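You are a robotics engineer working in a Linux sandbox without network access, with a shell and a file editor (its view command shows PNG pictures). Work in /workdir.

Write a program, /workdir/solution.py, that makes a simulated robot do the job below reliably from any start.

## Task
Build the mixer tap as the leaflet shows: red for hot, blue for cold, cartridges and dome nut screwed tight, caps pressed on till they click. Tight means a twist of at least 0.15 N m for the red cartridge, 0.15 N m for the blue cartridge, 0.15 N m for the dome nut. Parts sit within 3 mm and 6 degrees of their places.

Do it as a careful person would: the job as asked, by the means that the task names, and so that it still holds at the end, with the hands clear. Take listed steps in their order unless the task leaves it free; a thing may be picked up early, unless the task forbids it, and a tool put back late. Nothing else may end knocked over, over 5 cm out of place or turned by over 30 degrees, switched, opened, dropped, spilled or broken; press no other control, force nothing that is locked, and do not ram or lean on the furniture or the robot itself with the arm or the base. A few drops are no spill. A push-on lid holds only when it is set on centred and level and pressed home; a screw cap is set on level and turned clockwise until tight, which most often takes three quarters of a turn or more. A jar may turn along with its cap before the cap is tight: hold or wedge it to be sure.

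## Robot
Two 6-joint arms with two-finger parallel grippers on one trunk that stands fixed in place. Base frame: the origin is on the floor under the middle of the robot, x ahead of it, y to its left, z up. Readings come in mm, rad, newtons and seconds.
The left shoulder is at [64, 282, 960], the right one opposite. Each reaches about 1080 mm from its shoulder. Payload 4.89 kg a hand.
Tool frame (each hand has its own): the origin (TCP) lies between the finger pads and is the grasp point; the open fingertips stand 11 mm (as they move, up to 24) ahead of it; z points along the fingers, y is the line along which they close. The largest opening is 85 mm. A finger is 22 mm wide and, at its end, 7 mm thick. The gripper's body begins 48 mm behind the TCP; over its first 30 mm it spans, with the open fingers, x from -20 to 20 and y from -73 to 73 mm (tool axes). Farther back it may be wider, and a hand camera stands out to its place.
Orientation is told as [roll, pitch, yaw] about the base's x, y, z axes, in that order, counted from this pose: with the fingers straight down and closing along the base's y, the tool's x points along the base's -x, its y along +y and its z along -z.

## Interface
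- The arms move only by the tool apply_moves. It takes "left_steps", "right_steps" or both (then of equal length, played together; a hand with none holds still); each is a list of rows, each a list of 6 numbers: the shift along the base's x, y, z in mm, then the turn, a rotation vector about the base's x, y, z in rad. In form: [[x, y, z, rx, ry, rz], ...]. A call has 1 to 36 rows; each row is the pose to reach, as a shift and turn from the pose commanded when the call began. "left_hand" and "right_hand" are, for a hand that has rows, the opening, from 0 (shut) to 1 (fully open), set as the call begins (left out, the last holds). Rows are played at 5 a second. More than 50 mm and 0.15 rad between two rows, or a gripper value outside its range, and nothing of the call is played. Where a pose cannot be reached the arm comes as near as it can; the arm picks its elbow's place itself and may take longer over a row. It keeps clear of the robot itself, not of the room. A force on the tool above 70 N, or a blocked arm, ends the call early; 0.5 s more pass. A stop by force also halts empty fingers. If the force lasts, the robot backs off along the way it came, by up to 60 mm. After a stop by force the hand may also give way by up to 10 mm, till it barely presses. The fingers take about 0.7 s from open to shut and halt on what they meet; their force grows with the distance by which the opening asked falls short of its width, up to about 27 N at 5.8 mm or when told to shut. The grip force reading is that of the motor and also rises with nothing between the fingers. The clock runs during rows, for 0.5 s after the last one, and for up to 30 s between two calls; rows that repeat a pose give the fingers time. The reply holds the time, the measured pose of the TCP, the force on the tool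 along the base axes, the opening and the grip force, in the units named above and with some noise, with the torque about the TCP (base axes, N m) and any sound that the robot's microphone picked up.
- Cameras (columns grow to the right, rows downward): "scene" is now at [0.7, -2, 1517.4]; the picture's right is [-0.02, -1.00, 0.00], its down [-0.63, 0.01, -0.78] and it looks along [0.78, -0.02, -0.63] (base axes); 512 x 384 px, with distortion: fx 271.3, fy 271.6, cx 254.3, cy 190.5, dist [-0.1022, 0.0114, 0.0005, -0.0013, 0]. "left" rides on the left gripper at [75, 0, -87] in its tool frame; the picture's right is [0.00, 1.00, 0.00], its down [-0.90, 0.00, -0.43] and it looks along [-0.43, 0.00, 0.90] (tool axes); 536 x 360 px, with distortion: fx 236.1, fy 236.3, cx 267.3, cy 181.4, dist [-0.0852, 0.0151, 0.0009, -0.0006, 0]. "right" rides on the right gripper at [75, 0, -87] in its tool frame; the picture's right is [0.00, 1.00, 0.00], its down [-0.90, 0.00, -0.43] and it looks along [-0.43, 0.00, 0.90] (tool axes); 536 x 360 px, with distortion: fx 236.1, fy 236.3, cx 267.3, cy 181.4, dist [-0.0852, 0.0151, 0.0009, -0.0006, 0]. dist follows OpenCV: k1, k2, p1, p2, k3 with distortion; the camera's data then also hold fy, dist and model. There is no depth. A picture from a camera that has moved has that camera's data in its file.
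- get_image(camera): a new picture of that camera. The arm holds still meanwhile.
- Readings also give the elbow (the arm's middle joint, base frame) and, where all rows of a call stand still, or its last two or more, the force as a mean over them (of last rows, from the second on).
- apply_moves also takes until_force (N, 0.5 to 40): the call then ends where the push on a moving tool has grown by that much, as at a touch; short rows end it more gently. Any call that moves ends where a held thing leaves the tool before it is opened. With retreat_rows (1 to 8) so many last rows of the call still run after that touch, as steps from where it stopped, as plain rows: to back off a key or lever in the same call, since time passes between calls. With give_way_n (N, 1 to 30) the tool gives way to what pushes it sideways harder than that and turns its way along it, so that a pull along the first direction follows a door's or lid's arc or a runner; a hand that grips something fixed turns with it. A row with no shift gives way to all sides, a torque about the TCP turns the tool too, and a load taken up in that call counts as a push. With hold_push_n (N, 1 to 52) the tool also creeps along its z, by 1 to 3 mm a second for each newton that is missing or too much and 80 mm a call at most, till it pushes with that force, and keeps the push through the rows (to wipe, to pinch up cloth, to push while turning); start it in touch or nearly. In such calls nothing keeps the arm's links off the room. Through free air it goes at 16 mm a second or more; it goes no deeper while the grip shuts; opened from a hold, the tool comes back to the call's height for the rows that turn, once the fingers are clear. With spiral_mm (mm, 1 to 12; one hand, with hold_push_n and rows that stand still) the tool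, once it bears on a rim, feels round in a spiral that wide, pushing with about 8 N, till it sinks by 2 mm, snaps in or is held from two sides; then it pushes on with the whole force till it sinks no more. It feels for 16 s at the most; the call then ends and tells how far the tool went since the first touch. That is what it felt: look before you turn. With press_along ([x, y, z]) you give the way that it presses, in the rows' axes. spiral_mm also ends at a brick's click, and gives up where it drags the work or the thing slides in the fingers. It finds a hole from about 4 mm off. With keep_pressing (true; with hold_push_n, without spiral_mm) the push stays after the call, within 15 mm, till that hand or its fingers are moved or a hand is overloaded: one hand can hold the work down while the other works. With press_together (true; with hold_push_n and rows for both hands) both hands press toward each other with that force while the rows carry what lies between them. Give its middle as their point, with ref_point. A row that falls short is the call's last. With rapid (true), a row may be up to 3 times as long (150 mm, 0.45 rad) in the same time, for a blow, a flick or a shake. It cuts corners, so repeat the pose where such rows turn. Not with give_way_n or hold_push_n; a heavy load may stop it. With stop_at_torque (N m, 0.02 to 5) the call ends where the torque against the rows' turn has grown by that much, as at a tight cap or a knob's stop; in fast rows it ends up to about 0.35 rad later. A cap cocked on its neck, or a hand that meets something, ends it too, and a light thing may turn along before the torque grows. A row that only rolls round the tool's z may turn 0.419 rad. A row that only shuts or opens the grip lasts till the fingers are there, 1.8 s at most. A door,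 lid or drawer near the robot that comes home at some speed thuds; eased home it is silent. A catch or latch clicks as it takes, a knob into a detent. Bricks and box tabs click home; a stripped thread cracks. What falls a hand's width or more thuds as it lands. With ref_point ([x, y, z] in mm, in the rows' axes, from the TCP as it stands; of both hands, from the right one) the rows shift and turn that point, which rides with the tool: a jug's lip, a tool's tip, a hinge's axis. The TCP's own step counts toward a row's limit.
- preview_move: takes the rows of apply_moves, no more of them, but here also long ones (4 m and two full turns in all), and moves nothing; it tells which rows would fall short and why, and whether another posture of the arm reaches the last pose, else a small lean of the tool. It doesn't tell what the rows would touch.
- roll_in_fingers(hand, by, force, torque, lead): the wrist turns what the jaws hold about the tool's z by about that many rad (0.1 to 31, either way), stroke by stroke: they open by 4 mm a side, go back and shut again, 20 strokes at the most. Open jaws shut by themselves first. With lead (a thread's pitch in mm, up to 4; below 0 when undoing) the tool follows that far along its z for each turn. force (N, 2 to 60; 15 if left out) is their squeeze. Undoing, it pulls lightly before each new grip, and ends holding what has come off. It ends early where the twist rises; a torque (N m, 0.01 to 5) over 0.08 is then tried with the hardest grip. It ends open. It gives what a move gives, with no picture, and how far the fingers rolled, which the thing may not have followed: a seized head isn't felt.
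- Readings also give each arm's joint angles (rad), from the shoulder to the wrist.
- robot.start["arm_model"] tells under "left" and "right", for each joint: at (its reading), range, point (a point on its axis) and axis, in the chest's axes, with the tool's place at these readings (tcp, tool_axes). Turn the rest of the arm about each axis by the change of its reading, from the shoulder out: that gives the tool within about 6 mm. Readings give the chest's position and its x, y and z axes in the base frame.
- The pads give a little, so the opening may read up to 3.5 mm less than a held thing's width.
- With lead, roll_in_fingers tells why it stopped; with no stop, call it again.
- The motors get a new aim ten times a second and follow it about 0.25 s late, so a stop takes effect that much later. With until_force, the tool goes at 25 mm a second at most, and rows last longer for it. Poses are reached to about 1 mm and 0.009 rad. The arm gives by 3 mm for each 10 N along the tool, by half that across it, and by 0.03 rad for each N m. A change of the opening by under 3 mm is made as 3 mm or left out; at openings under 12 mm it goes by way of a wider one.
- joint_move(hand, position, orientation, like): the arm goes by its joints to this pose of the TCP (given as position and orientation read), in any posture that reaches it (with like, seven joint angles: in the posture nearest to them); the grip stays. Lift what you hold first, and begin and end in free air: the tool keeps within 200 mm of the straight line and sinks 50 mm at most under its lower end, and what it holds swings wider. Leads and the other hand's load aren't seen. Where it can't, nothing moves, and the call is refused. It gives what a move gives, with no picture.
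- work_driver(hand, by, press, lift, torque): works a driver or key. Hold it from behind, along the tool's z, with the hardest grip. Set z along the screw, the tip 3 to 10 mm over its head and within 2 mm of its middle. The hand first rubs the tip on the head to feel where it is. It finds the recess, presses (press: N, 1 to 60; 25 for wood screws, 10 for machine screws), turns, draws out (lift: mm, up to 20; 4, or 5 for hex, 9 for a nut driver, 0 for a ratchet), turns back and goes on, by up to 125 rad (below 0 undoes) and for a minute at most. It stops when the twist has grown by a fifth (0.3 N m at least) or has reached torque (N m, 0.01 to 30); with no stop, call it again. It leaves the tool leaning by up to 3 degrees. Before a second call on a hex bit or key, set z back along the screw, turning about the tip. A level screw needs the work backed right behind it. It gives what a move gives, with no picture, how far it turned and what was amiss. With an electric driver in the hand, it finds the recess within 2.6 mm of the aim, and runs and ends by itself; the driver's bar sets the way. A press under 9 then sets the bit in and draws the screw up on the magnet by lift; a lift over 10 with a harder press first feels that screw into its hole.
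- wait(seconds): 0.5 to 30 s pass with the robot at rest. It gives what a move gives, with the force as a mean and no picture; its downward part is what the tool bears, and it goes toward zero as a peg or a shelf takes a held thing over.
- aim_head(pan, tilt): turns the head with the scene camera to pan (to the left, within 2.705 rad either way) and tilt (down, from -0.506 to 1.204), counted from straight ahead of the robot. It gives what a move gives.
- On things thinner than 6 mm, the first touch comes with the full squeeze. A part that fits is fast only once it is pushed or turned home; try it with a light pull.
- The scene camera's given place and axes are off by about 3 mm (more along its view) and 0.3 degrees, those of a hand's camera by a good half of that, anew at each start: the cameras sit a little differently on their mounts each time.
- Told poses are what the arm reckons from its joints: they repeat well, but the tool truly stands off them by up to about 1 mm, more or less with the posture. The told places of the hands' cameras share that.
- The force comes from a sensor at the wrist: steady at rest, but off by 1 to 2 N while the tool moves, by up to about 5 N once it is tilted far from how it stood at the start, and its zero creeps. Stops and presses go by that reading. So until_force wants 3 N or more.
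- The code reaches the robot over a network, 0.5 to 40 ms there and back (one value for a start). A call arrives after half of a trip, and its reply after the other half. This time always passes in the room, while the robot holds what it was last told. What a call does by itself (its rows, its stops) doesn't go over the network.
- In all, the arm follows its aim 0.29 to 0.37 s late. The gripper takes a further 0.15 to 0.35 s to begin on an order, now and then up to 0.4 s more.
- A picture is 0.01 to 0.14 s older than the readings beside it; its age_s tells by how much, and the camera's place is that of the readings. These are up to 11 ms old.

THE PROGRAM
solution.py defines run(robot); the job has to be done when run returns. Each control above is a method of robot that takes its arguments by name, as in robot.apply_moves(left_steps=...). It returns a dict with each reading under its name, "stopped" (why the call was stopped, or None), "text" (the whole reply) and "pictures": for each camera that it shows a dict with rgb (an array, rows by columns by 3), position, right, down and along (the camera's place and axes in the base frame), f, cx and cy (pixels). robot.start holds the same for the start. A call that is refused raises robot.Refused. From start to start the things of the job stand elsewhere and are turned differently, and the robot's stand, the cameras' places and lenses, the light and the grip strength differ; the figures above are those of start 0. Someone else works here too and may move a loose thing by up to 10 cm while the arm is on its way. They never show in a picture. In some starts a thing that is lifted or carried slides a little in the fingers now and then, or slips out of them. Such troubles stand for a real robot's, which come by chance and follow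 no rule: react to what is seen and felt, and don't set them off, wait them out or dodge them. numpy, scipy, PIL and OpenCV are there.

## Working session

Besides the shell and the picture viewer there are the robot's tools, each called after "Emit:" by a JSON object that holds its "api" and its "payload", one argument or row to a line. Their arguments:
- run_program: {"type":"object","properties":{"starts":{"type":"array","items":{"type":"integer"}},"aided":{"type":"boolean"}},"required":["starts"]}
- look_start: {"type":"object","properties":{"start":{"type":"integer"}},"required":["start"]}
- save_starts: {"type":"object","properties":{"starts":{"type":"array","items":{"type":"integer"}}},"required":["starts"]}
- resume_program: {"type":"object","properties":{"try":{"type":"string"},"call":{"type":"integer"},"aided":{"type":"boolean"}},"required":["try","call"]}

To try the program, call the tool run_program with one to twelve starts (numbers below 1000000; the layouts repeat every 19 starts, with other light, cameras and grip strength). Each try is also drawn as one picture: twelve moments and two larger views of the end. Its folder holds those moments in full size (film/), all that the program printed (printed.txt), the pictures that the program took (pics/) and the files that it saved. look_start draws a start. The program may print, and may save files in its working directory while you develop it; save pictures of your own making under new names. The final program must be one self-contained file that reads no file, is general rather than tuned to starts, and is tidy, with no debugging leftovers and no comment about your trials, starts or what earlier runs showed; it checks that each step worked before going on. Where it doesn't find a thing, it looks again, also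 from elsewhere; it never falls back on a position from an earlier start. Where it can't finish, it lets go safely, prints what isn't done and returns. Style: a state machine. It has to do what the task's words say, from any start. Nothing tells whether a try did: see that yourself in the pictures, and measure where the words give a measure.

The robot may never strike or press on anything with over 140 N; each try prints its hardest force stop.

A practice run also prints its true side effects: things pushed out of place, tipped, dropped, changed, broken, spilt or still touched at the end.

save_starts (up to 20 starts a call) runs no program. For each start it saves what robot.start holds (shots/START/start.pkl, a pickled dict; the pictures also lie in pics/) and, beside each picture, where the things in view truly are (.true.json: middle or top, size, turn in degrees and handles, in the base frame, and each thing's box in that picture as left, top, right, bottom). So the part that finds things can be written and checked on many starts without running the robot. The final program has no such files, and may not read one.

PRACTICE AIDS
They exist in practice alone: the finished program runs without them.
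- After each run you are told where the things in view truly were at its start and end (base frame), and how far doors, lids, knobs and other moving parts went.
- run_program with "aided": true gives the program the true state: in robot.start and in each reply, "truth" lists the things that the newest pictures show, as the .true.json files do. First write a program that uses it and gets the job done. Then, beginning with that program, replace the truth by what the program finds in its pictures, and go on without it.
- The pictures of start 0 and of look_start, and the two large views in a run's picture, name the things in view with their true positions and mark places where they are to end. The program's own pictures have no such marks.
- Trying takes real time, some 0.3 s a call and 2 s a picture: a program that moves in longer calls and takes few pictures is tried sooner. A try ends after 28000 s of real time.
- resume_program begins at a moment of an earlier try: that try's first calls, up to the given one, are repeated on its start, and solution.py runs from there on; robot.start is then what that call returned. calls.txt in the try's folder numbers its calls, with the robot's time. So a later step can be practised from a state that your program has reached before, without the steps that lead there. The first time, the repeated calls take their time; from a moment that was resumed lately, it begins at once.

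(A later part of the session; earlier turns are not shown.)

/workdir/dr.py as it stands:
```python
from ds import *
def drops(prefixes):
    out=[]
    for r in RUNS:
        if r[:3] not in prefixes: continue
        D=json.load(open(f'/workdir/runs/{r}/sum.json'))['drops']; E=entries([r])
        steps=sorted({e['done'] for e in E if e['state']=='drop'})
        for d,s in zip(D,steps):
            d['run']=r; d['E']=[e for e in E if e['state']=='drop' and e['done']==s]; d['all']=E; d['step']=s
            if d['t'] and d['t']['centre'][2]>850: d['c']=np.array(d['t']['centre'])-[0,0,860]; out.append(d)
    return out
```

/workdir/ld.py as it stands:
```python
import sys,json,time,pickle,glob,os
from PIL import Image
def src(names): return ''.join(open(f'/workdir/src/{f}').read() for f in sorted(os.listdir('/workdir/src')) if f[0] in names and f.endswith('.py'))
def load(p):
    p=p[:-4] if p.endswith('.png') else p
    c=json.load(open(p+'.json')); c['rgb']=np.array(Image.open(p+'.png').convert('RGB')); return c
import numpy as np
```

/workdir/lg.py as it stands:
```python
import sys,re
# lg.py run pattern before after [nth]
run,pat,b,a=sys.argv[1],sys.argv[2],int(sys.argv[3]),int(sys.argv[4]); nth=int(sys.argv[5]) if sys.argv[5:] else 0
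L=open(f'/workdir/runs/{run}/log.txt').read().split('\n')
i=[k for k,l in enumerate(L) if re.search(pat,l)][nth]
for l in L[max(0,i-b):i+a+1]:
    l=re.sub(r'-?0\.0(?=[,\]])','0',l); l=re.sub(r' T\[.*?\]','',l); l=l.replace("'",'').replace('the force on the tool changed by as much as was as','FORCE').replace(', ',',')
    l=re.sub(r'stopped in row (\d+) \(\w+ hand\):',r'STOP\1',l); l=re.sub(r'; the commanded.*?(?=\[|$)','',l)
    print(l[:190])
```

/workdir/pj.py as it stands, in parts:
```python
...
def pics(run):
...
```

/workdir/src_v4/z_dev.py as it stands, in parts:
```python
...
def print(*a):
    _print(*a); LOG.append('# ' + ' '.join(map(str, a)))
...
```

View /workdir/runs/025_start55/film.png

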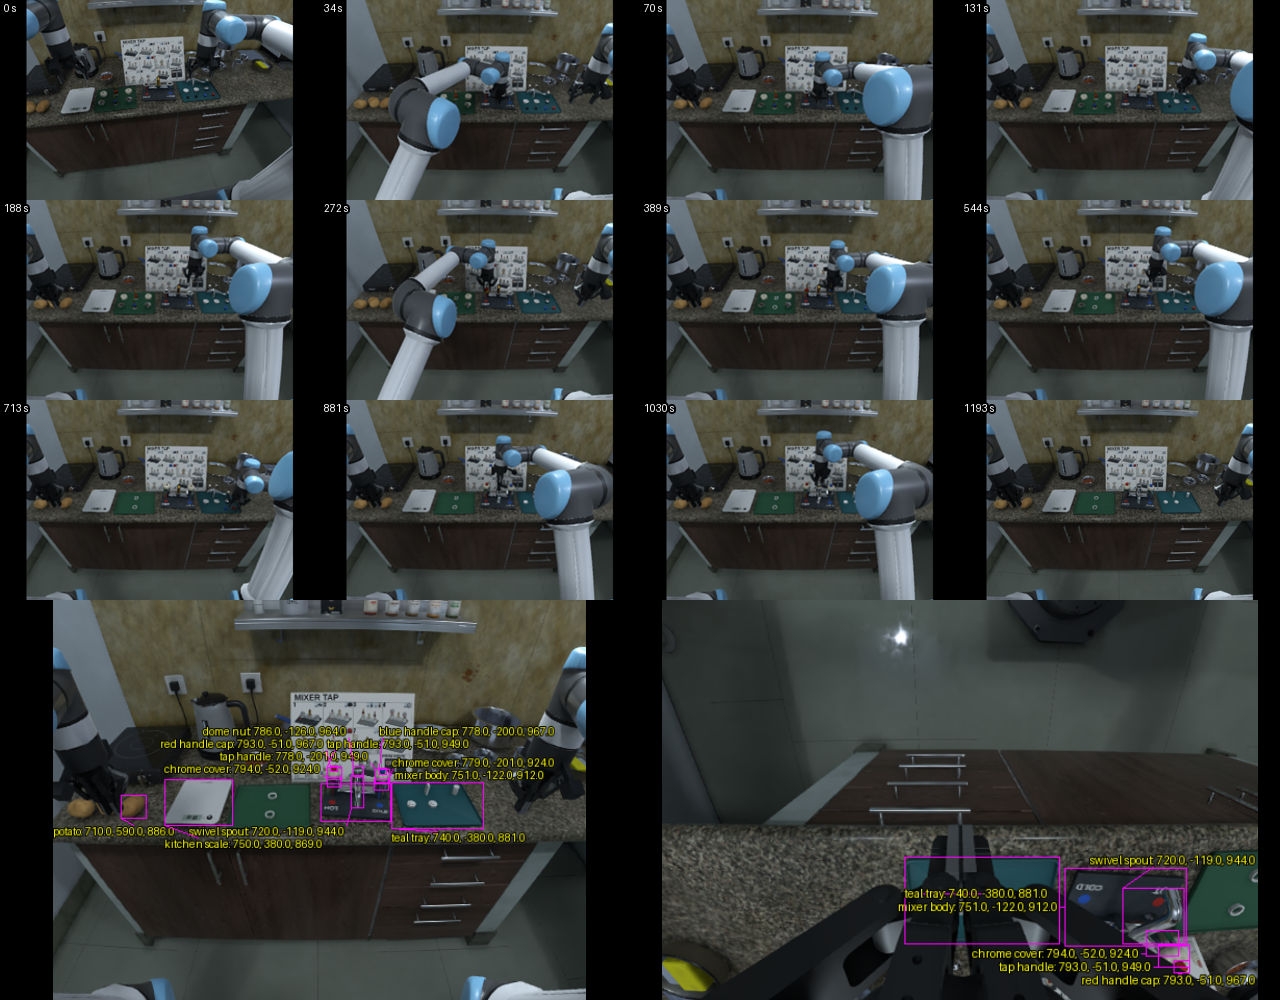

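```bash
cd /workdir && python lg.py 025_start48 "can't be lifted" 16 6; cat sum.py; python sum.py 025 | cut -c1-260
```

```text
== sight 7 tap handle
282 t662.1 l 5r [-37.7,-88.2,0.3,0,-0.1,-0.4]  > [736.9,-28.1,1016.7] [0.002,-0.085,-0.761] F[0.2,0.6,0.8] w15.4  
283 pic #51 
== approach 7 tap handle
284 t664.2 l 7r [44.4,187.3,0,0,0,0.8] {left_hand: 0.73} > [781.3,160,1017.0] [0.002,-0.086,0.021] F[-0.1,0.1,0.2] w61.4  
285 pic #52 
286 t667.0 l 2r [0.6,-1.4,-0.1,0,0,0]  > [782.0,157.8,1017.1] [0.003,-0.086,0.004] F[-0.2,0.1,0.3] w61.4  
287 t671.8 l 21r [0,0.1,-96.8,0,0,0] {until_force: 6} > [781.5,157.8,920] [0.003,-0.086,0.004] F[0.2,0.1,0.6] w61.4  
288 pic #53 
289 t673.0 l 2r [-0.6,0.6,-3.1,0,0,0]  > [781.6,158.8,916.7] [0.004,-0.085,-0.005] F[-0.2,0.6,0.8] w61.4  
   left yaw 0.00 tilt 5 foot [783.6 158.7   4. ] 0.59
== grip 7 tap handle
290 t675.2 l 8r [-0.1,0,-25.9,0,0,0] {until_force: 6} > [780.9,158.9,890.9] [0.004,-0.085,-0.005] F[0,0.3,0.5] w61.4  
291 t677.2 l 1r [0,0,0,0,0,0] {left_hand: 0.0} > [780.9,158.9,891.1] [0.004,-0.085,-0.005] F[-0.3,0.5,0.5] w46.1  
292 t679.1 l 5r [0.1,0,12.0,0,0,0] {until_force: 8} > [781.0,158.7,908.3] [0.012,-0.092,-0.005] F[-1.0,0.2,8.5] w38.7 STOP5 FORCEked; the c 
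293 t681.6 l 1r [0,0,0,0,0,0] {left_hand: 0.73} > [781.3,157.6,911.0] [0.012,-0.095,-0.005] F[0,0.1,0.6] w62.4  
# Step 8,tap handle: it cant be lifted
== search 7 tap handle
294 t683.6 l 7r [0.3,-1.1,108.5,0,0,0]  > [781.7,158.0,1011.4] [-0.005,-0.085,-0.005] F[-0.6,0.3,0.7] w62.4  
295 t684.6 l 2r [-0.4,-0.4,5.4,0,0,0]  > [781.0,158.3,1017.1] [-0.005,-0.101,-0.004] F[-0.4,0.1,0.5] w62.4  
296 t686.0 l 4r [31.1,-8.7,43.3,0,0.1,-0.3] {left_hand: 0.0} > [811.5,148.9,1060] [-0.003,0.001,-0.328] F[-0.3,0.5,0.5] w0.0  
297 pic #54 
298 t691.0 l 12r [-362.0,270.9,60.1,0,0,0.3]  > [449.6,419.8,1120] [0.004,-0.004,-0.004] F[-0.1,0.1,0.5] w0.0  
import json,pickle
for s in range(19):
    d={}
    print('---',s)
    seen=[]
    for c in ['scene','left','right']:
        for t in json.load(open(f'shots/{s}/pics/000_{c}.true.json'))['things']:
            k=(t['name'],tuple(t['centre']))
            if k in seen: continue
            seen.append(k)
            if s<4 or t['name'] in('mixer body','swivel spout','red cartridge','blue cartridge','red handle cap'):
                print(t['name'],t['centre'],t.get('size'),t.get('yaw'),t.get('foot_top_z'))
    st=pickle.load(open(f'shots/{s}/start.pkl','rb'))
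    print(len(seen), st['left_position'],st['right_position'],st['chest position'])
print(st.keys())
print({k:v for k,v in st.items() if k!='pictures'})
print(st['pictures']['left'].keys())
--- 0
mixer body [787.0, -81.0, 912.0] [210.0, 150.0, 105.0] -3.0 [860.0, 965.0]
rubber seal [724.0, -235.0, 868.0] [19.0, 19.0, 8.0] 180.0 [864.0, 872.0]
chrome cover [745.0, 270.0, 878.0] [44.0, 44.0, 28.0] 180.0 [864.0, 892.0]
tap handle [835.0, 270.0, 875.0] [46.0, 46.0, 22.0] 180.0 [864.0, 886.0]
glide ring [784.0, -240.0, 874.0] [35.0, 35.0, 5.0] 180.0 [872.0, 877.0]
rubber seal [723.0, -290.0, 868.0] [19.0, 19.0, 8.0] 180.0 [864.0, 872.0]
chrome cover [745.0, 110.0, 878.0] [44.0, 44.0, 28.0] 180.0 [864.0, 892.0]
tap handle [835.0, 110.0, 875.0] [46.0, 46.0, 22.0] 180.0 [864.0, 886.0]
glide ring [783.0, -310.0, 874.0] [35.0, 35.0, 5.0] 180.0 [872.0, 877.0]
swivel spout [843.0, -339.0, 899.0] [35.0, 167.0, 70.0] 180.0 [863.0, 934.0]
red cartridge [835.0, 190.0, 897.0] [26.0, 30.0, 65.0] 180.0 [864.0, 929.0]
red handle cap [723.0, -405.0, 870.0] [19.0, 19.0, 13.0] 180.0 [864.0, 877.0]
blue cartridge [745.0, 190.0, 897.0] [26.0, 30.0, 65.0] 180.0 [864.0, 929.0]
blue handle cap [723.0, -350.0, 870.0] [19.0, 19.0, 13.0] 180.0 [864.0, 877.0]
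dome nut [783.0, -380.0, 875.0] [33.0, 33.0, 22.0] 180.0 [864.0, 886.0]
kitchen scale tare button [714.0, 375.0, 879.0] None None None
16 [562.4, 300.2, 1141.0] [599.5, -276.6, 1161.5] [0.0, -0.0, 960.0]
--- 1
mixer body [756.0, -18.0, 912.0] [210.0, 150.0, 105.0] -95.0 [860.0, 965.0]
rubber seal [675.0, -195.0, 868.0] [19.0, 19.0, 8.0] 180.0 [864.0, 872.0]
chrome cover [695.0, 320.0, 878.0] [44.0, 44.0, 28.0] -180.0 [864.0, 892.0]
tap handle [785.0, 320.0, 875.0] [46.0, 46.0, 22.0] -180.0 [864.0, 886.0]
glide ring [735.0, -200.0, 874.0] [35.0, 35.0, 5.0] -180.0 [872.0, 877.0]
rubber seal [675.0, -250.0, 868.0] [19.0, 19.0, 8.0] 180.0 [864.0, 872.0]
chrome cover [695.0, 160.0, 878.0] [44.0, 44.0, 28.0] -180.0 [864.0, 892.0]
tap handle [785.0, 160.0, 875.0] [46.0, 46.0, 22.0] -180.0 [864.0, 886.0]
glide ring [735.0, -270.0, 874.0] [35.0, 35.0, 5.0] -180.0 [872.0, 877.0]
swivel spout [795.0, -299.0, 899.0] [35.0, 167.0, 70.0] 180.0 [863.0, 934.0]
red cartridge [785.0, 240.0, 897.0] [26.0, 30.0, 65.0] 180.0 [864.0, 929.0]
red handle cap [675.0, -365.0, 870.0] [19.0, 19.0, 13.0] -180.0 [864.0, 877.0]
blue cartridge [695.0, 240.0, 897.0] [26.0, 30.0, 65.0] 180.0 [864.0, 929.0]
blue handle cap [675.0, -310.0, 870.0] [19.0, 19.0, 13.0] 180.0 [864.0, 877.0]
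dome nut [735.0, -340.0, 875.0] [33.0, 33.0, 22.0] -180.0 [864.0, 886.0]
kitchen scale tare button [664.0, 425.0, 879.0] None None None
16 [499.7, 254.8, 1144.6] [458.5, -122.2, 1183.2] [-0.1, 0.1, 959.9]
--- 2
mixer body [676.0, -74.0, 912.0] [210.0, 150.0, 105.0] -175.0 [860.0, 965.0]
rubber seal [616.0, -236.0, 868.0] [19.0, 19.0, 8.0] 179.0 [864.0, 872.0]
chrome cover [637.0, 281.0, 878.0] [44.0, 44.0, 28.0] -180.0 [864.0, 892.0]
tap handle [727.0, 282.0, 875.0] [46.0, 46.0, 22.0] -180.0 [864.0, 886.0]
glide ring [675.0, -243.0, 874.0] [35.0, 35.0, 5.0] 179.0 [872.0, 877.0]
rubber seal [614.0, -291.0, 868.0] [19.0, 19.0, 8.0] 179.0 [864.0, 872.0]
chrome cover [638.0, 121.0, 878.0] [44.0, 44.0, 28.0] -180.0 [864.0, 892.0]
tap handle [728.0, 122.0, 875.0] [46.0, 46.0, 22.0] -180.0 [864.0, 886.0]
glide ring [674.0, -313.0, 874.0] [35.0, 35.0, 5.0] 179.0 [872.0, 877.0]
swivel spout [733.0, -343.0, 899.0] [35.0, 167.0, 70.0] 179.0 [863.0, 934.0]
red cartridge [727.0, 202.0, 897.0] [26.0, 30.0, 65.0] -180.0 [864.0, 929.0]
red handle cap [611.0, -406.0, 870.0] [19.0, 19.0, 13.0] 179.0 [864.0, 877.0]
blue cartridge [637.0, 201.0, 897.0] [26.0, 30.0, 65.0] -180.0 [864.0, 929.0]
blue handle cap [613.0, -351.0, 870.0] [19.0, 19.0, 13.0] 179.0 [864.0, 877.0]
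dome nut [672.0, -383.0, 875.0] [33.0, 33.0, 22.0] 179.0 [864.0, 886.0]
green tray [682.0, 201.0, 866.0] [250.0, 205.0, 12.0] -90.0 [860.0, 872.0]
16 [522.7, 203.1, 1207.2] [512.4, -227.9, 1192.3] [-0.1, -0.1, 960.0]
--- 3
mixer body [756.0, 78.0, 912.0] [210.0, 150.0, 105.0] -88.0 [860.0, 965.0]
rubber seal [673.0, -98.0, 868.0] [19.0, 19.0, 8.0] 178.0 [864.0, 872.0]
chrome cover [688.0, 411.0, 878.0] [44.0, 44.0, 28.0] -179.0 [864.0, 892.0]
tap handle [778.0, 414.0, 875.0] [46.0, 46.0, 22.0] -179.0 [864.0, 886.0]
glide ring [733.0, -105.0, 874.0] [35.0, 35.0, 5.0] 178.0 [872.0, 877.0]
rubber seal [671.0, -153.0, 868.0] [19.0, 19.0, 8.0] 178.0 [864.0, 872.0]
chrome cover [692.0, 252.0, 878.0] [44.0, 44.0, 28.0] -179.0 [864.0, 892.0]
tap handle [782.0, 254.0, 875.0] [46.0, 46.0, 22.0] -179.0 [864.0, 886.0]
glide ring [730.0, -175.0, 874.0] [35.0, 35.0, 5.0] 178.0 [872.0, 877.0]
swivel spout [789.0, -207.0, 899.0] [35.0, 167.0, 70.0] 178.0 [863.0, 934.0]
red cartridge [780.0, 334.0, 897.0] [26.0, 30.0, 65.0] -179.0 [864.0, 929.0]
red handle cap [666.0, -268.0, 870.0] [19.0, 19.0, 13.0] 178.0 [864.0, 877.0]
blue cartridge [690.0, 332.0, 897.0] [26.0, 30.0, 65.0] -179.0 [864.0, 929.0]
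blue handle cap [668.0, -213.0, 870.0] [19.0, 19.0, 13.0] 178.0 [864.0, 877.0]
dome nut [727.0, -245.0, 875.0] [33.0, 33.0, 22.0] 178.0 [864.0, 886.0]
teal tray [735.0, -186.0, 881.0] [250.0, 205.0, 42.0] -92.0 [860.0, 902.0]
16 [572.5, 323.7, 1190.1] [542.6, -141.7, 1146.5] [0.0, -0.0, 960.0]
--- 4
mixer body [751.0, -113.0, 912.0] [210.0, 150.0, 105.0] -92.0 [860.0, 965.0]
swivel spout [787.0, -416.0, 899.0] [35.0, 167.0, 70.0] 178.0 [863.0, 934.0]
red cartridge [785.0, 140.0, 897.0] [26.0, 30.0, 65.0] 180.0 [864.0, 929.0]
red handle cap [665.0, -478.0, 870.0] [19.0, 19.0, 13.0] 178.0 [864.0, 877.0]
blue cartridge [695.0, 140.0, 897.0] [26.0, 30.0, 65.0] 180.0 [864.0, 929.0]
16 [541.0, 147.0, 1148.5] [443.5, -167.7, 1210.9] [-0.1, 0.0, 960.0]
--- 5
mixer body [722.0, -67.0, 912.0] [210.0, 150.0, 105.0] -88.0 [860.0, 965.0]
swivel spout [788.0, -360.0, 899.0] [35.0, 167.0, 70.0] -179.0 [863.0, 934.0]
red cartridge [785.0, 190.0, 897.0] [26.0, 30.0, 65.0] 180.0 [864.0, 929.0]
red handle cap [669.0, -428.0, 870.0] [19.0, 19.0, 13.0] -179.0 [864.0, 877.0]
blue cartridge [695.0, 190.0, 897.0] [26.0, 30.0, 65.0] 180.0 [864.0, 929.0]
16 [552.2, 310.2, 1133.8] [591.4, -266.3, 1149.3] [0.0, -0.1, 960.0]
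--- 6
mixer body [752.0, -9.0, 912.0] [210.0, 150.0, 105.0] -89.0 [860.0, 965.0]
swivel spout [795.0, -300.0, 899.0] [35.0, 167.0, 70.0] 180.0 [863.0, 934.0]
red cartridge [774.0, 242.0, 897.0] [26.0, 30.0, 65.0] 179.0 [864.0, 929.0]
red handle cap [674.0, -365.0, 870.0] [19.0, 19.0, 13.0] 180.0 [864.0, 877.0]
blue cartridge [684.0, 244.0, 897.0] [26.0, 30.0, 65.0] 179.0 [864.0, 929.0]
16 [476.9, 294.3, 1184.5] [539.3, -151.4, 1147.5] [-0.1, 0.1, 960.2]
--- 7
mixer body [656.0, -205.0, 912.0] [210.0, 150.0, 105.0] 2.0 [860.0, 965.0]
swivel spout [745.0, -449.0, 899.0] [35.0, 167.0, 70.0] 180.0 [863.0, 934.0]
red cartridge [735.0, 90.0, 897.0] [26.0, 30.0, 65.0] 180.0 [864.0, 929.0]
red handle cap [625.0, -515.0, 870.0] [19.0, 19.0, 13.0] 180.0 [864.0, 877.0]
blue cartridge [645.0, 90.0, 897.0] [26.0, 30.0, 65.0] 180.0 [864.0, 929.0]
16 [468.2, 76.8, 1164.2] [505.4, -242.1, 1158.2] [-0.0, -0.0, 959.9]
--- 8
mixer body [657.0, 3.0, 912.0] [210.0, 150.0, 105.0] -2.0 [860.0, 965.0]
swivel spout [738.0, -274.0, 899.0] [35.0, 167.0, 70.0] 179.0 [863.0, 934.0]
red cartridge [723.0, 273.0, 897.0] [26.0, 30.0, 65.0] -179.0 [864.0, 929.0]
red handle cap [617.0, -339.0, 870.0] [19.0, 19.0, 13.0] 179.0 [864.0, 877.0]
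blue cartridge [633.0, 271.0, 897.0] [26.0, 30.0, 65.0] -179.0 [864.0, 929.0]
16 [575.5, 287.5, 1118.9] [458.0, -124.1, 1175.3] [0.0, -0.1, 960.0]
--- 9
mixer body [707.0, 18.0, 912.0] [210.0, 150.0, 105.0] -88.0 [860.0, 965.0]
swivel spout [743.0, -253.0, 899.0] [35.0, 167.0, 70.0] 179.0 [863.0, 934.0]
red cartridge [723.0, 285.0, 897.0] [26.0, 30.0, 65.0] 179.0 [864.0, 929.0]
red handle cap [622.0, -318.0, 870.0] [19.0, 19.0, 13.0] 179.0 [864.0, 877.0]
blue cartridge [633.0, 286.0, 897.0] [26.0, 30.0, 65.0] 179.0 [864.0, 929.0]
16 [530.1, 390.0, 1212.4] [543.4, -136.1, 1112.3] [0.1, 0.0, 959.9]
--- 10
mixer body [743.0, -14.0, 912.0] [210.0, 150.0, 105.0] -88.0 [860.0, 965.0]
swivel spout [795.0, -299.0, 899.0] [35.0, 167.0, 70.0] 180.0 [863.0, 934.0]
red cartridge [785.0, 240.0, 897.0] [26.0, 30.0, 65.0] 180.0 [864.0, 929.0]
red handle cap [675.0, -365.0, 870.0] [19.0, 19.0, 13.0] 180.0 [864.0, 877.0]
blue cartridge [695.0, 240.0, 897.0] [26.0, 30.0, 65.0] 180.0 [864.0, 929.0]
16 [535.9, 304.9, 1201.3] [462.6, -104.5, 1200.3] [0.2, -0.0, 960.0]
--- 11
mixer body [666.0, -15.0, 912.0] [210.0, 150.0, 105.0] -84.0 [860.0, 965.0]
swivel spout [732.0, -333.0, 899.0] [35.0, 167.0, 70.0] 180.0 [863.0, 934.0]
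red cartridge [735.0, 240.0, 897.0] [26.0, 30.0, 65.0] 180.0 [864.0, 929.0]
red handle cap [611.0, -398.0, 870.0] [19.0, 19.0, 13.0] 180.0 [864.0, 877.0]
blue cartridge [645.0, 240.0, 897.0] [26.0, 30.0, 65.0] 180.0 [864.0, 929.0]
16 [508.5, 235.9, 1166.4] [546.7, -120.1, 1111.0] [0.0, -0.2, 959.9]
--- 12
mixer body [720.0, -66.0, 912.0] [210.0, 150.0, 105.0] -93.0 [860.0, 965.0]
swivel spout [795.0, -349.0, 899.0] [35.0, 167.0, 70.0] 180.0 [863.0, 934.0]
red cartridge [785.0, 190.0, 897.0] [26.0, 30.0, 65.0] 180.0 [864.0, 929.0]
red handle cap [675.0, -415.0, 870.0] [19.0, 19.0, 13.0] -180.0 [864.0, 877.0]
blue cartridge [695.0, 190.0, 897.0] [26.0, 30.0, 65.0] 180.0 [864.0, 929.0]
16 [521.7, 205.0, 1167.3] [531.5, -177.8, 1151.7] [0.0, -0.1, 960.1]
--- 13
mixer body [812.0, -28.0, 912.0] [210.0, 150.0, 105.0] -93.0 [860.0, 965.0]
swivel spout [845.0, -299.0, 899.0] [35.0, 167.0, 70.0] 180.0 [863.0, 934.0]
red cartridge [822.0, 226.0, 897.0] [26.0, 30.0, 65.0] 180.0 [864.0, 929.0]
red handle cap [725.0, -365.0, 870.0] [19.0, 19.0, 13.0] 180.0 [864.0, 877.0]
blue cartridge [732.0, 226.0, 897.0] [26.0, 30.0, 65.0] 180.0 [864.0, 929.0]
16 [628.7, 346.6, 1137.0] [521.4, -205.6, 1189.3] [0.2, 0.0, 960.0]
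--- 14
mixer body [798.0, 35.0, 912.0] [210.0, 150.0, 105.0] -92.0 [860.0, 965.0]
swivel spout [844.0, -242.0, 899.0] [35.0, 167.0, 70.0] 180.0 [863.0, 934.0]
red cartridge [835.0, 290.0, 897.0] [26.0, 30.0, 65.0] 180.0 [864.0, 929.0]
red handle cap [724.0, -308.0, 870.0] [19.0, 19.0, 13.0] 180.0 [864.0, 877.0]
blue cartridge [745.0, 290.0, 897.0] [26.0, 30.0, 65.0] 180.0 [864.0, 929.0]
16 [643.2, 316.9, 1128.8] [549.7, -111.1, 1112.9] [-0.1, -0.1, 960.0]
--- 15
mixer body [734.0, -41.0, 912.0] [210.0, 150.0, 105.0] 175.0 [860.0, 965.0]
swivel spout [791.0, -326.0, 899.0] [35.0, 167.0, 70.0] 179.0 [863.0, 934.0]
red cartridge [772.0, 232.0, 897.0] [26.0, 30.0, 65.0] -180.0 [864.0, 929.0]
red handle cap [670.0, -390.0, 870.0] [19.0, 19.0, 13.0] 179.0 [864.0, 877.0]
blue cartridge [682.0, 232.0, 897.0] [26.0, 30.0, 65.0] -180.0 [864.0, 929.0]
16 [518.1, 212.1, 1201.7] [530.0, -182.8, 1191.5] [-0.1, -0.1, 960.1]
--- 16
mixer body [784.0, -61.0, 912.0] [210.0, 150.0, 105.0] -93.0 [860.0, 965.0]
swivel spout [842.0, -382.0, 899.0] [35.0, 167.0, 70.0] 179.0 [863.0, 934.0]
red cartridge [830.0, 192.0, 897.0] [26.0, 30.0, 65.0] 177.0 [864.0, 929.0]
red handle cap [721.0, -445.0, 870.0] [19.0, 19.0, 13.0] 179.0 [864.0, 877.0]
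blue cartridge [740.0, 197.0, 897.0] [26.0, 30.0, 65.0] 177.0 [864.0, 929.0]
16 [489.6, 272.8, 1204.5] [583.7, -288.2, 1174.2] [-0.0, -0.0, 959.9]
--- 17
mixer body [751.0, -122.0, 912.0] [210.0, 150.0, 105.0] -96.0 [860.0, 965.0]
swivel spout [795.0, -399.0, 899.0] [35.0, 167.0, 70.0] 180.0 [863.0, 934.0]
red cartridge [779.0, 148.0, 897.0] [26.0, 30.0, 65.0] -179.0 [864.0, 929.0]
red handle cap [675.0, -465.0, 870.0] [19.0, 19.0, 13.0] 180.0 [864.0, 877.0]
blue cartridge [689.0, 147.0, 897.0] [26.0, 30.0, 65.0] -179.0 [864.0, 929.0]
16 [547.5, 242.6, 1187.3] [541.8, -281.5, 1205.9] [-0.1, 0.0, 959.9]
--- 18
mixer body [812.0, -16.0, 912.0] [210.0, 150.0, 105.0] -93.0 [860.0, 965.0]
swivel spout [837.0, -299.0, 899.0] [35.0, 167.0, 70.0] 179.0 [863.0, 934.0]
red cartridge [835.0, 240.0, 897.0] [26.0, 30.0, 65.0] 180.0 [864.0, 929.0]
red handle cap [716.0, -362.0, 870.0] [19.0, 19.0, 13.0] 179.0 [864.0, 877.0]
blue cartridge [745.0, 240.0, 897.0] [26.0, 30.0, 65.0] 180.0 [864.0, 929.0]
16 [506.3, 239.5, 1146.4] [588.5, -251.2, 1155.8] [-0.1, 0.1, 960.1]
dict_keys(['stopped', 'text', 't', 'left_position', 'left_orientation', 'left_ft_force', 'left_wrist_torque', 'left_grip_width', 'left_grip_force', 'left_joint angles', 'left_elbow', 'right_position', 'right_orientation', 'right_ft_force', 'right_wrist_torque'
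{'stopped': None, 'text': 't: 0.0\nleft_position: [506.3, 239.5, 1146.4]\nleft_orientation: [0.0, 0.0, 0.0]\nleft_ft_force: [0.0, 0.0, 0.0]\nleft_wrist_torque: [0.0, 0.0, 0.0]\nleft_grip_width: 85.2\nleft_grip_force: 0.1\nleft_joint angles: [0.101, -0.07, 0.0,
dict_keys(['position', 'right', 'down', 'along', 'f', 'cx', 'cy', 'fy', 'dist', 'model', 'age_s', 'rgb'])
```

```bash
cd /workdir && cat > rs.py <<'E'
import json,glob,sys,re,numpy as np
for d in sorted(glob.glob(f'/workdir/runs/{sys.argv[1]}*')):
    S=json.load(open(d+'/sum.json')); print(d[-6:],'gauge',' '.join(f'{g:.1f}' for g in S['gauge'][2:]),'| spiral',S['spiral'],S['other'])
    L=open(d+'/log.txt').read().split('\n'); P=json.load(open(d+'/pics.json'))
    for i,l in enumerate(L):
        if 'closer look' in l or 'not where it was' in l:
            n=int([x for x in L[:i] if 'pic #' in x][-1].split('#')[1].split()[0]); name=l.split(', ')[1].split(':')[0]
            nxt=next(x for x in L[i:] if x.startswith(('   left yaw','   right yaw')))
            print('    ',name,'was',[np.round(f).tolist() for k,f,y,s in P[str(n)]['loose'] if k==name],'taken at',nxt.split('foot')[1])
E
python rs.py 025
```

```text
tart44 gauge -0.1 0.0 -0.1 -0.7 0.2 0.1 0.0 0.1 -0.2 -0.3 0.5 0.9 0.9 1.0 | spiral [2, 8, 9] [16, 0.9, 0.4]
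     rubber seal was [[674.0, -251.0, 4.0]] taken at  [ 678.7 -199.2    4. ] 0.54
tart45 gauge -0.2 -0.3 -0.6 -0.5 0.2 0.1 -0.1 0.1 -0.3 -0.4 0.3 0.6 0.7 1.0 | spiral [9, 10, 12] [14, -0.1, -0.0]
tart46 gauge 0.0 -0.1 -0.3 -0.2 0.0 0.0 0.1 0.0 -0.2 -0.2 0.2 1.0 1.1 1.2 | spiral [11] [13, -0.8, -0.8]
tart47 gauge 0.0 -0.2 -0.7 -0.2 0.0 0.1 -0.1 0.0 -0.2 -0.4 0.2 0.8 0.7 1.1 | spiral [8] [14, 1.6, 1.1]
tart48 gauge -0.1 -0.2 -0.6 -0.2 -0.1 0.0 0.1 -0.2 -0.4 -0.3 0.1 0.8 0.7 1.1 | spiral [4, 5, 6, 7, 9, 10] [14, 1.0, 0.4]
tart49 gauge -0.1 0.0 -0.4 -0.1 0.3 0.0 0.2 0.1 -0.1 -0.2 0.3 1.0 1.1 1.2 | spiral [] [14, 0.5, 0.4]
tart50 gauge 0.4 0.1 -0.4 -0.4 0.4 0.1 0.0 0.0 -0.1 -0.1 0.5 1.3 1.3 1.2 | spiral [5, 8] [14, -0.9, -0.5]
tart51 gauge -1.1 0.1 -0.6 -0.6 0.1 -0.1 0.1 -0.2 -0.6 -0.2 -0.0 0.7 0.2 0.7 | spiral [8, 9] [15, -0.2, 0.3]
tart52 gauge 0.1 0.0 -0.7 0.1 0.2 -5.5 0.3 0.2 0.1 -0.1 -0.2 0.1 1.0 0.7 1.0 | spiral [9, 11, 13] [15, 1.2, -0.9]
     dome nut was [[786.0, -283.0, 4.0], [677.0, 358.0, 4.0]] taken at  [ 735.4 -243.     4. ] 0.38
tart53 gauge 0.0 0.0 -0.7 -0.1 0.1 0.3 0.1 0.1 -0.3 -0.2 0.3 0.8 1.0 1.0 | spiral [5, 7, 9, 10] [14, -1.3, -0.8]
tart54 gauge -0.7 0.1 -0.5 -0.7 0.1 0.3 -0.3 0.1 -0.1 -0.1 0.3 1.0 0.8 1.3 | spiral [8, 10, 11] [14, -1.5, -1.0]
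     chrome cover was [[743.0, 276.0, 4.0], [736.0, 117.0, 4.0]] taken at  [743.8 276.6   4. ] 0.62
tart55 gauge 0.0 0.0 -0.9 -0.3 0.1 0.3 0.1 0.0 -0.2 -0.4 0.6 0.9 0.6 1.0 | spiral [6, 8] [14, -0.1, 0.9]
     rubber seal was [[675.0, -351.0, 4.0], [676.0, -296.0, 4.0]] taken at  [ 674.9 -351.     4. ] 0.52
```

```bash
cd /workdir && grep -l -E "spout: it slipped|DROP swivel" runs/*/log.txt runs/*/printed.txt 2>/dev/null; grep -h -E "it slipped out|can't be lifted" runs/0{1[3-9],2[0-2],25}*/printed.txt | sort | uniq -c; cat hook_spout.py | head -30; cat t_drops.py | head -30
```

```text
runs/016_start22/log.txt
runs/016_start23/log.txt
runs/016_start22/printed.txt
runs/016_start23/printed.txt
      2 Step 1, rubber seal: it slipped out of the fingers
      2 Step 12, swivel spout: it slipped out of the fingers
      1 Step 14, dome nut: it slipped out of the fingers
      1 Step 2, rubber seal: it slipped out of the fingers
      1 Step 3, red cartridge: it slipped out of the fingers
      1 Step 4, blue cartridge: it slipped out of the fingers
      2 Step 5, chrome cover: it slipped out of the fingers
      1 Step 6, chrome cover: it slipped out of the fingers
      1 Step 8, tap handle: it can't be lifted
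def hook(job):
    def grip(self):
        arm, part = self.arm, self.grasp.part
        off, w, z = ((0, 35, 8), (40, 17, 5), (0, 35, 25))[MODE]
        spot = part.foot + off * heading(part.yaw) + z * UP
        pose = holding(spot, tip_edge(w, 0), part.yaw - (MODE == 2) * math.pi / 2, 0.0)
        self.fly(self.aloft(pose), opening=w + 16)
        st = arm.feel(pose, 2.0, 4); z0 = arm.position[2] - pose.at[2]; arm.set_fingers(0); print(st, round(z0, 1), arm.force, round(arm.position[2] - pose.at[2], 1))
        self.hold = (part.foot - arm.position) @ arm.axes
        arm.feel(pose.raised(40), 4.0, 8)
        out = []
        try:
            for i in range(24):
                arm.travel(pose.raised(120)._replace(at=pose.at + (-60 * (i % 2), 100 * (i % 2), 120), yaw=pose.yaw + 0.8 * (i % 2)))
                if i % 2 == 0:
                    arm.look(); t = [t for t in self.robot.truth if 'spout' in t['name']]
                    if t: out.append((*((np.array(t[0]['centre']) - arm.position - arm.worktop * UP) @ arm.axes).round().astype(int).tolist(), t[0]['tilt']))
        except Slipped: out.append(f'slip{i}')
        print(MODE, arm.opening, [o for k, o in enumerate(out) if k == 0 or isinstance(o, str) or np.abs(np.subtract(o, out[k - 1])).max() > 1], len(out))
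        return State.END
    Job.grip = grip
from dr import *
from PIL import Image
import sys
D=[d for d in drops(['021']) if len(d['E'])==6 and d['t']['tilt']>4 and sys.argv[1] in d['name']]
rows=[]
for d in D[:12]:
    t=[crop(view_of(e),d['c'],75,2.0 if sys.argv[1] in('cartridge','cover','handle') else 2.8)[0] for e in d['E'][3:]]
    cv2.putText(t[0],f"{d['run'][-2:]}/{d['step']} t{d['t']['tilt']}",(2,12),0,.45,(255,255,0),1)
    rows.append(np.hstack(t))
while len(rows)%3: rows.append(rows[0]*0)
Image.fromarray(np.vstack([np.hstack(rows[i:i+3]) for i in range(0,len(rows),3)])).save(f'pics/t_{sys.argv[1].replace(" ","")}.png')
```

```bash
cd /workdir && for r in 016_start22 016_start23; do echo $r; python lg.py $r "spout: it slipped" 5 0; cat runs/$r/printed.txt | head -8;  grep -A60 "spout: it slipped" runs/$r/log.txt | grep "swivel spout \[" | head -2; done; python lg.py 025_start46 "cartridge: it slipped" 4 0;  python lg.py 025_start52 "cover: it slipped" 4 0; python lg.py 025_start47 "== grip 11" 1 12
```

```text
016_start22
376 t844.7 r 1r [0,0,0,0,0,0] {right_hand: 0.0} > [779.9,-272.1,914.1] [-0.003,-0.242,-0.033] F[-0.3,0.4,0] w34.7  
377 t847.8 r 12r [-0.1,-0.1,40,0,0,0] {until_force: 8} > [780,-272.9,953.8] [0,-0.243,-0.033] F[-0.5,0,-2.8] w34.7  
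== carry 11 swivel spout
378 t849.7 r 6r [0.4,-0.1,81.9,0,0,0]  > [780,-273.1,1035.7] [0,-0.243,-0.033] F[-0.4,0.3,-2.5] w34.7  
379 t853.0 r 19r [-74.0,173.7,-0.1,0,0,1.6]  > [706.2,-99.2,1036.0] [-0.003,-0.249,1.115] F[-0.7,0,-1.2] w0.0 STOP14 the held thing left the tool[heard: thud]
# Step 12,swivel spout: it slipped out of the fingers
Step 12, swivel spout: it is not where it was
Step 12, swivel spout: it slipped out of the fingers
Step 12, swivel spout: it can't be found
Not done: swivel spout, glide ring, dome nut
382 pic #64 swivel spout [206.0, 165.0, 38.0] yaw -17.0 tilt 102 rel [ 375.2  447.6 1022. ]
384 pic #65 swivel spout [206.0, 165.0, 38.0] yaw -17.0 tilt 102 rel [ 431.7  495.5 1021.5]
016_start23
   [-0.3  0.2 14.7]
382 t908.8 r 4r [0,0,0,0,0,0] {hold_push_n: 10,spiral_mm: 4} > [785.9,-113.1,977.2] [-0.005,-0.01,1.541] F[-0.2,-0.7,0.6] w9.7 STOP4 it sank and bears again,or is held from two sides; the co
# Step 12,swivel spout: it did not go in
== carry 11 swivel spout
383 t909.9 r 5r [0,0,60.5,0,0,0]  > [786.1,-112.5,1033.1] [-0.002,-0.012,1.541] F[-0.4,-0.4,-0.4] w0.0 STOP4 the held thing left the tool
# Step 12,swivel spout: it slipped out of the fingers
Step 12, swivel spout: it did not go in
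Step 12, swivel spout: it slipped out of the fingers
The tap is built.
386 pic #62 swivel spout [720.0, -112.0, 944.0] yaw -91.0 tilt 2 rel [ 0.5 26.7 85. ]
392 pic #63 swivel spout [720.0, -112.0, 944.0] yaw -91.0 tilt 2 rel [ 45.9   5.7 119.3]
99 t186.0 l 1r [0,0,0,0,0,0] {left_hand: 0.0} > [722.9,271.0,897.7] [0,-0.003,0.545] F[-0.5,-0.1,0.3] w26.0  
100 t187.6 l 5r [0,0.1,12.0,0,0,0] {until_force: 8} > [722.7,270.9,909.6] [0,-0.003,0.545] F[-0.5,-0.1,-1.2] w26.0  
== carry 2 red cartridge
101 t189.1 l 7r [0,-0.3,103.4,0,0,0]  > [722.6,271.0,1007.8] [-0.002,-0.003,0.545] F[-0.7,0,0] w0.0 STOP6 the held thing left the tool
# Step 3,red cartridge: it slipped out of the fingers
241 t558.0 r 5r [-0.1,0,12.0,0,0,0] {until_force: 8} > [741.8,207.1,906.2] [-0.002,-0.172,0.527] F[0.4,0.7,-1.7] w42.8  
== carry 5 chrome cover
242 t560.2 r 8r [-10.9,-7.5,109.9,0,0,0]  > [730.3,199.2,1016.4] [0.004,-0.169,0.525] F[0,0.8,-1.7] w42.8  
243 t562.1 r 7r [96.8,-242.9,0,0,0,-0.2]  > [820.5,-25.7,1016.1] [0.002,-0.173,0.363] F[0.4,0.6,-0.9] w0.0 STOP6 the held thing left the tool[heard: thud]
# Step 6,chrome cover: it slipped out of the fingers
   right yaw 6.27 tilt 0 foot [ 741.4 -320.5    4. ] 0.43
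== grip 11 swivel spout
379 t850.7 r 6r [0,0,-17.7,0,0,0] {until_force: 6} > [741.2,-320.6,914.1] [0.004,0.002,-0.012] F[0.7,0.2,0.3] w45.4  
380 t852.9 r 1r [0,0,0,0,0,0] {right_hand: 0.0} > [741.5,-320.2,914.4] [0.004,0.002,-0.012] F[0.7,1.5,0.7] w34.9  
381 t856.0 r 12r [0,0,40,0,0,0] {until_force: 8} > [741.8,-321.1,953.5] [0,0.002,-0.012] F[0.6,-0.3,-2.0] w34.9  
== carry 11 swivel spout
382 t858.0 r 6r [0.4,-0.6,82.4,0,0,0]  > [741.4,-321.4,1036.4] [0,0.002,-0.012] F[0.6,0.2,-3.1] w34.9  
383 t861.5 r 13r [0.3,339.1,0,0,0,1.6]  > [742.0,18.0,1036.6] [0,-0.002,1.601] F[1.3,-0.4,-1.8] w34.9  
384 pic #73 
== lower 11 swivel spout
385 t869.3 r 35r [0,0,-52.4,0,0,0] {until_force: 5} > [742.2,18.2,984.3] [0,0,1.601] F[0.4,1.1,-1.7] w34.9  
386 t873.3 r 21r [0,0,-29.6,0,0,0] {until_force: 5} > [742.3,18.5,961.9] [0,0,1.601] F[0.6,1.0,-1.9] w34.9 STOP17 FORCEked; the 
== seat 11 swivel spout
   [0.3 0.5 0.5]
```

```bash
cd /workdir && cat plan19.py; python - <<'E'
import json
for s in range(19):
    T={}
    for c in ['scene','left','right']:
        for t in json.load(open(f'shots/{s}/pics/000_{c}.true.json'))['things']: T[t['name']]=t
    b=T['mixer body']; r=T['red cartridge']['centre']; bl=T['blue cartridge']['centre']; sp=T['swivel spout']['centre']
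    print(s,b['centre'][:2],b['yaw'],'green',[(r[0]+bl[0])/2,(r[1]+bl[1])/2],'teal',[sp[0]-55,sp[1]+19])
E
```

```text
from ld import *
exec(src('abcdef'))
import pickle,sys
from multiprocessing import Pool
KINDS = {k.name: k for k in (SEAL, RED_CARTRIDGE, BLUE_CARTRIDGE, COVER, HANDLE, RED_CAP, BLUE_CAP, RING, SPOUT, NUT)}
if len(sys.argv)>1: LEAFLET_FOOT=float(sys.argv[1])
def truth_parts(truth):
    out = []
    for t in truth or []:
        if t['name'] in KINDS:
            k = KINDS[t['name']]; y = math.radians(t.get('yaw', 0)); p = at_height(t['centre'], t['foot_top_z'][0] - 860)
            if k is SPOUT: y -= math.pi / 2; p -= 66 * heading(y); p[2] += 1
            if abs(p[2] - k.rest) < 2: p[2] = k.rest
            out.append(Part(k, p, y))
    return out
class R: pass
def setup(s):
    r=R(); r.start=pickle.load(open(f'/workdir/shots/{s}/start.pkl','rb'))
    job=Job(r); job.body=find_body(View(r.start['pictures']['scene'],860))
    t=json.load(open(glob.glob(f'/workdir/shots/{s}/pics/*scene*.true.json')[0])); T= t if isinstance(t,list) else t['things']
    job.loose=truth_parts(T)
    g=np.mean([p.foot for p in job.loose if p.kind in (RED_CARTRIDGE,BLUE_CARTRIDGE)],0); t=min((p.foot for p in job.loose if p.kind is RING),key=lambda f:f[1])+[5,-11,0]
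    job.trays=[Slab(at_height(c,4),math.pi/2,TRAY_LENGTH,TRAY_DEPTH) for c in (g,t)]
    job.stands=[c for p in job.loose for c in p.columns(p.kind.stand)]
    return job
def one(s):
    job=setup(s); out=[]
    for i in range(14):
        job.done=i
        g=min((plan_grasp(job.arms,p,job.body,job.target,job.room(p),job.clear) for p in job.candidates()),key=lambda g:g.cost)
        o=f"{g.arm.side[0]}{math.degrees(g.pose.tilt):.0f}" if g.arm else 'NONE'
        job.loose.remove(g.part); job.placed=True
        if job.kind.threaded:
            st=plan_strokes(job.arms,g.arm,job.kind,job.target,job.around_target()); o+=f"[{st.arm and st.arm.side[0]}{math.degrees(st.tilt):.0f},{st.first-st.last:.1f}]"; arm=st.arm
        else: arm=g.arm
        try: touching_pose(arm,job.body.point(job.step.place,job.step.seat+job.kind.gauge[1]),job.kind.gauge[0],ANY_YAW,job.around_target())
        except Exception: o+='!TOUCH'
        job.placed=False; out.append(o)
    return f"{s:2} "+' '.join(out)
if __name__=='__main__':
    with Pool(2) as P: print('\n'.join(P.map(one,range(19))))
0 [787.0, -81.0] -3.0 green [790.0, 190.0] teal [788.0, -320.0]
1 [756.0, -18.0] -95.0 green [740.0, 240.0] teal [740.0, -280.0]
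2 [676.0, -74.0] -175.0 green [682.0, 201.5] teal [678.0, -324.0]
3 [756.0, 78.0] -88.0 green [735.0, 333.0] teal [734.0, -188.0]
4 [751.0, -113.0] -92.0 green [740.0, 140.0] teal [732.0, -397.0]
5 [722.0, -67.0] -88.0 green [740.0, 190.0] teal [733.0, -341.0]
6 [752.0, -9.0] -89.0 green [729.0, 243.0] teal [740.0, -281.0]
7 [656.0, -205.0] 2.0 green [690.0, 90.0] teal [690.0, -430.0]
8 [657.0, 3.0] -2.0 green [678.0, 272.0] teal [683.0, -255.0]
9 [707.0, 18.0] -88.0 green [678.0, 285.5] teal [688.0, -234.0]
10 [743.0, -14.0] -88.0 green [740.0, 240.0] teal [740.0, -280.0]
11 [666.0, -15.0] -84.0 green [690.0, 240.0] teal [677.0, -314.0]
12 [720.0, -66.0] -93.0 green [740.0, 190.0] teal [740.0, -330.0]
13 [812.0, -28.0] -93.0 green [777.0, 226.0] teal [790.0, -280.0]
14 [798.0, 35.0] -92.0 green [790.0, 290.0] teal [789.0, -223.0]
15 [734.0, -41.0] 175.0 green [727.0, 232.0] teal [736.0, -307.0]
16 [784.0, -61.0] -93.0 green [785.0, 194.5] teal [787.0, -363.0]
17 [751.0, -122.0] -96.0 green [734.0, 147.5] teal [740.0, -380.0]
18 [812.0, -16.0] -93.0 green [790.0, 240.0] teal [782.0, -280.0]
```

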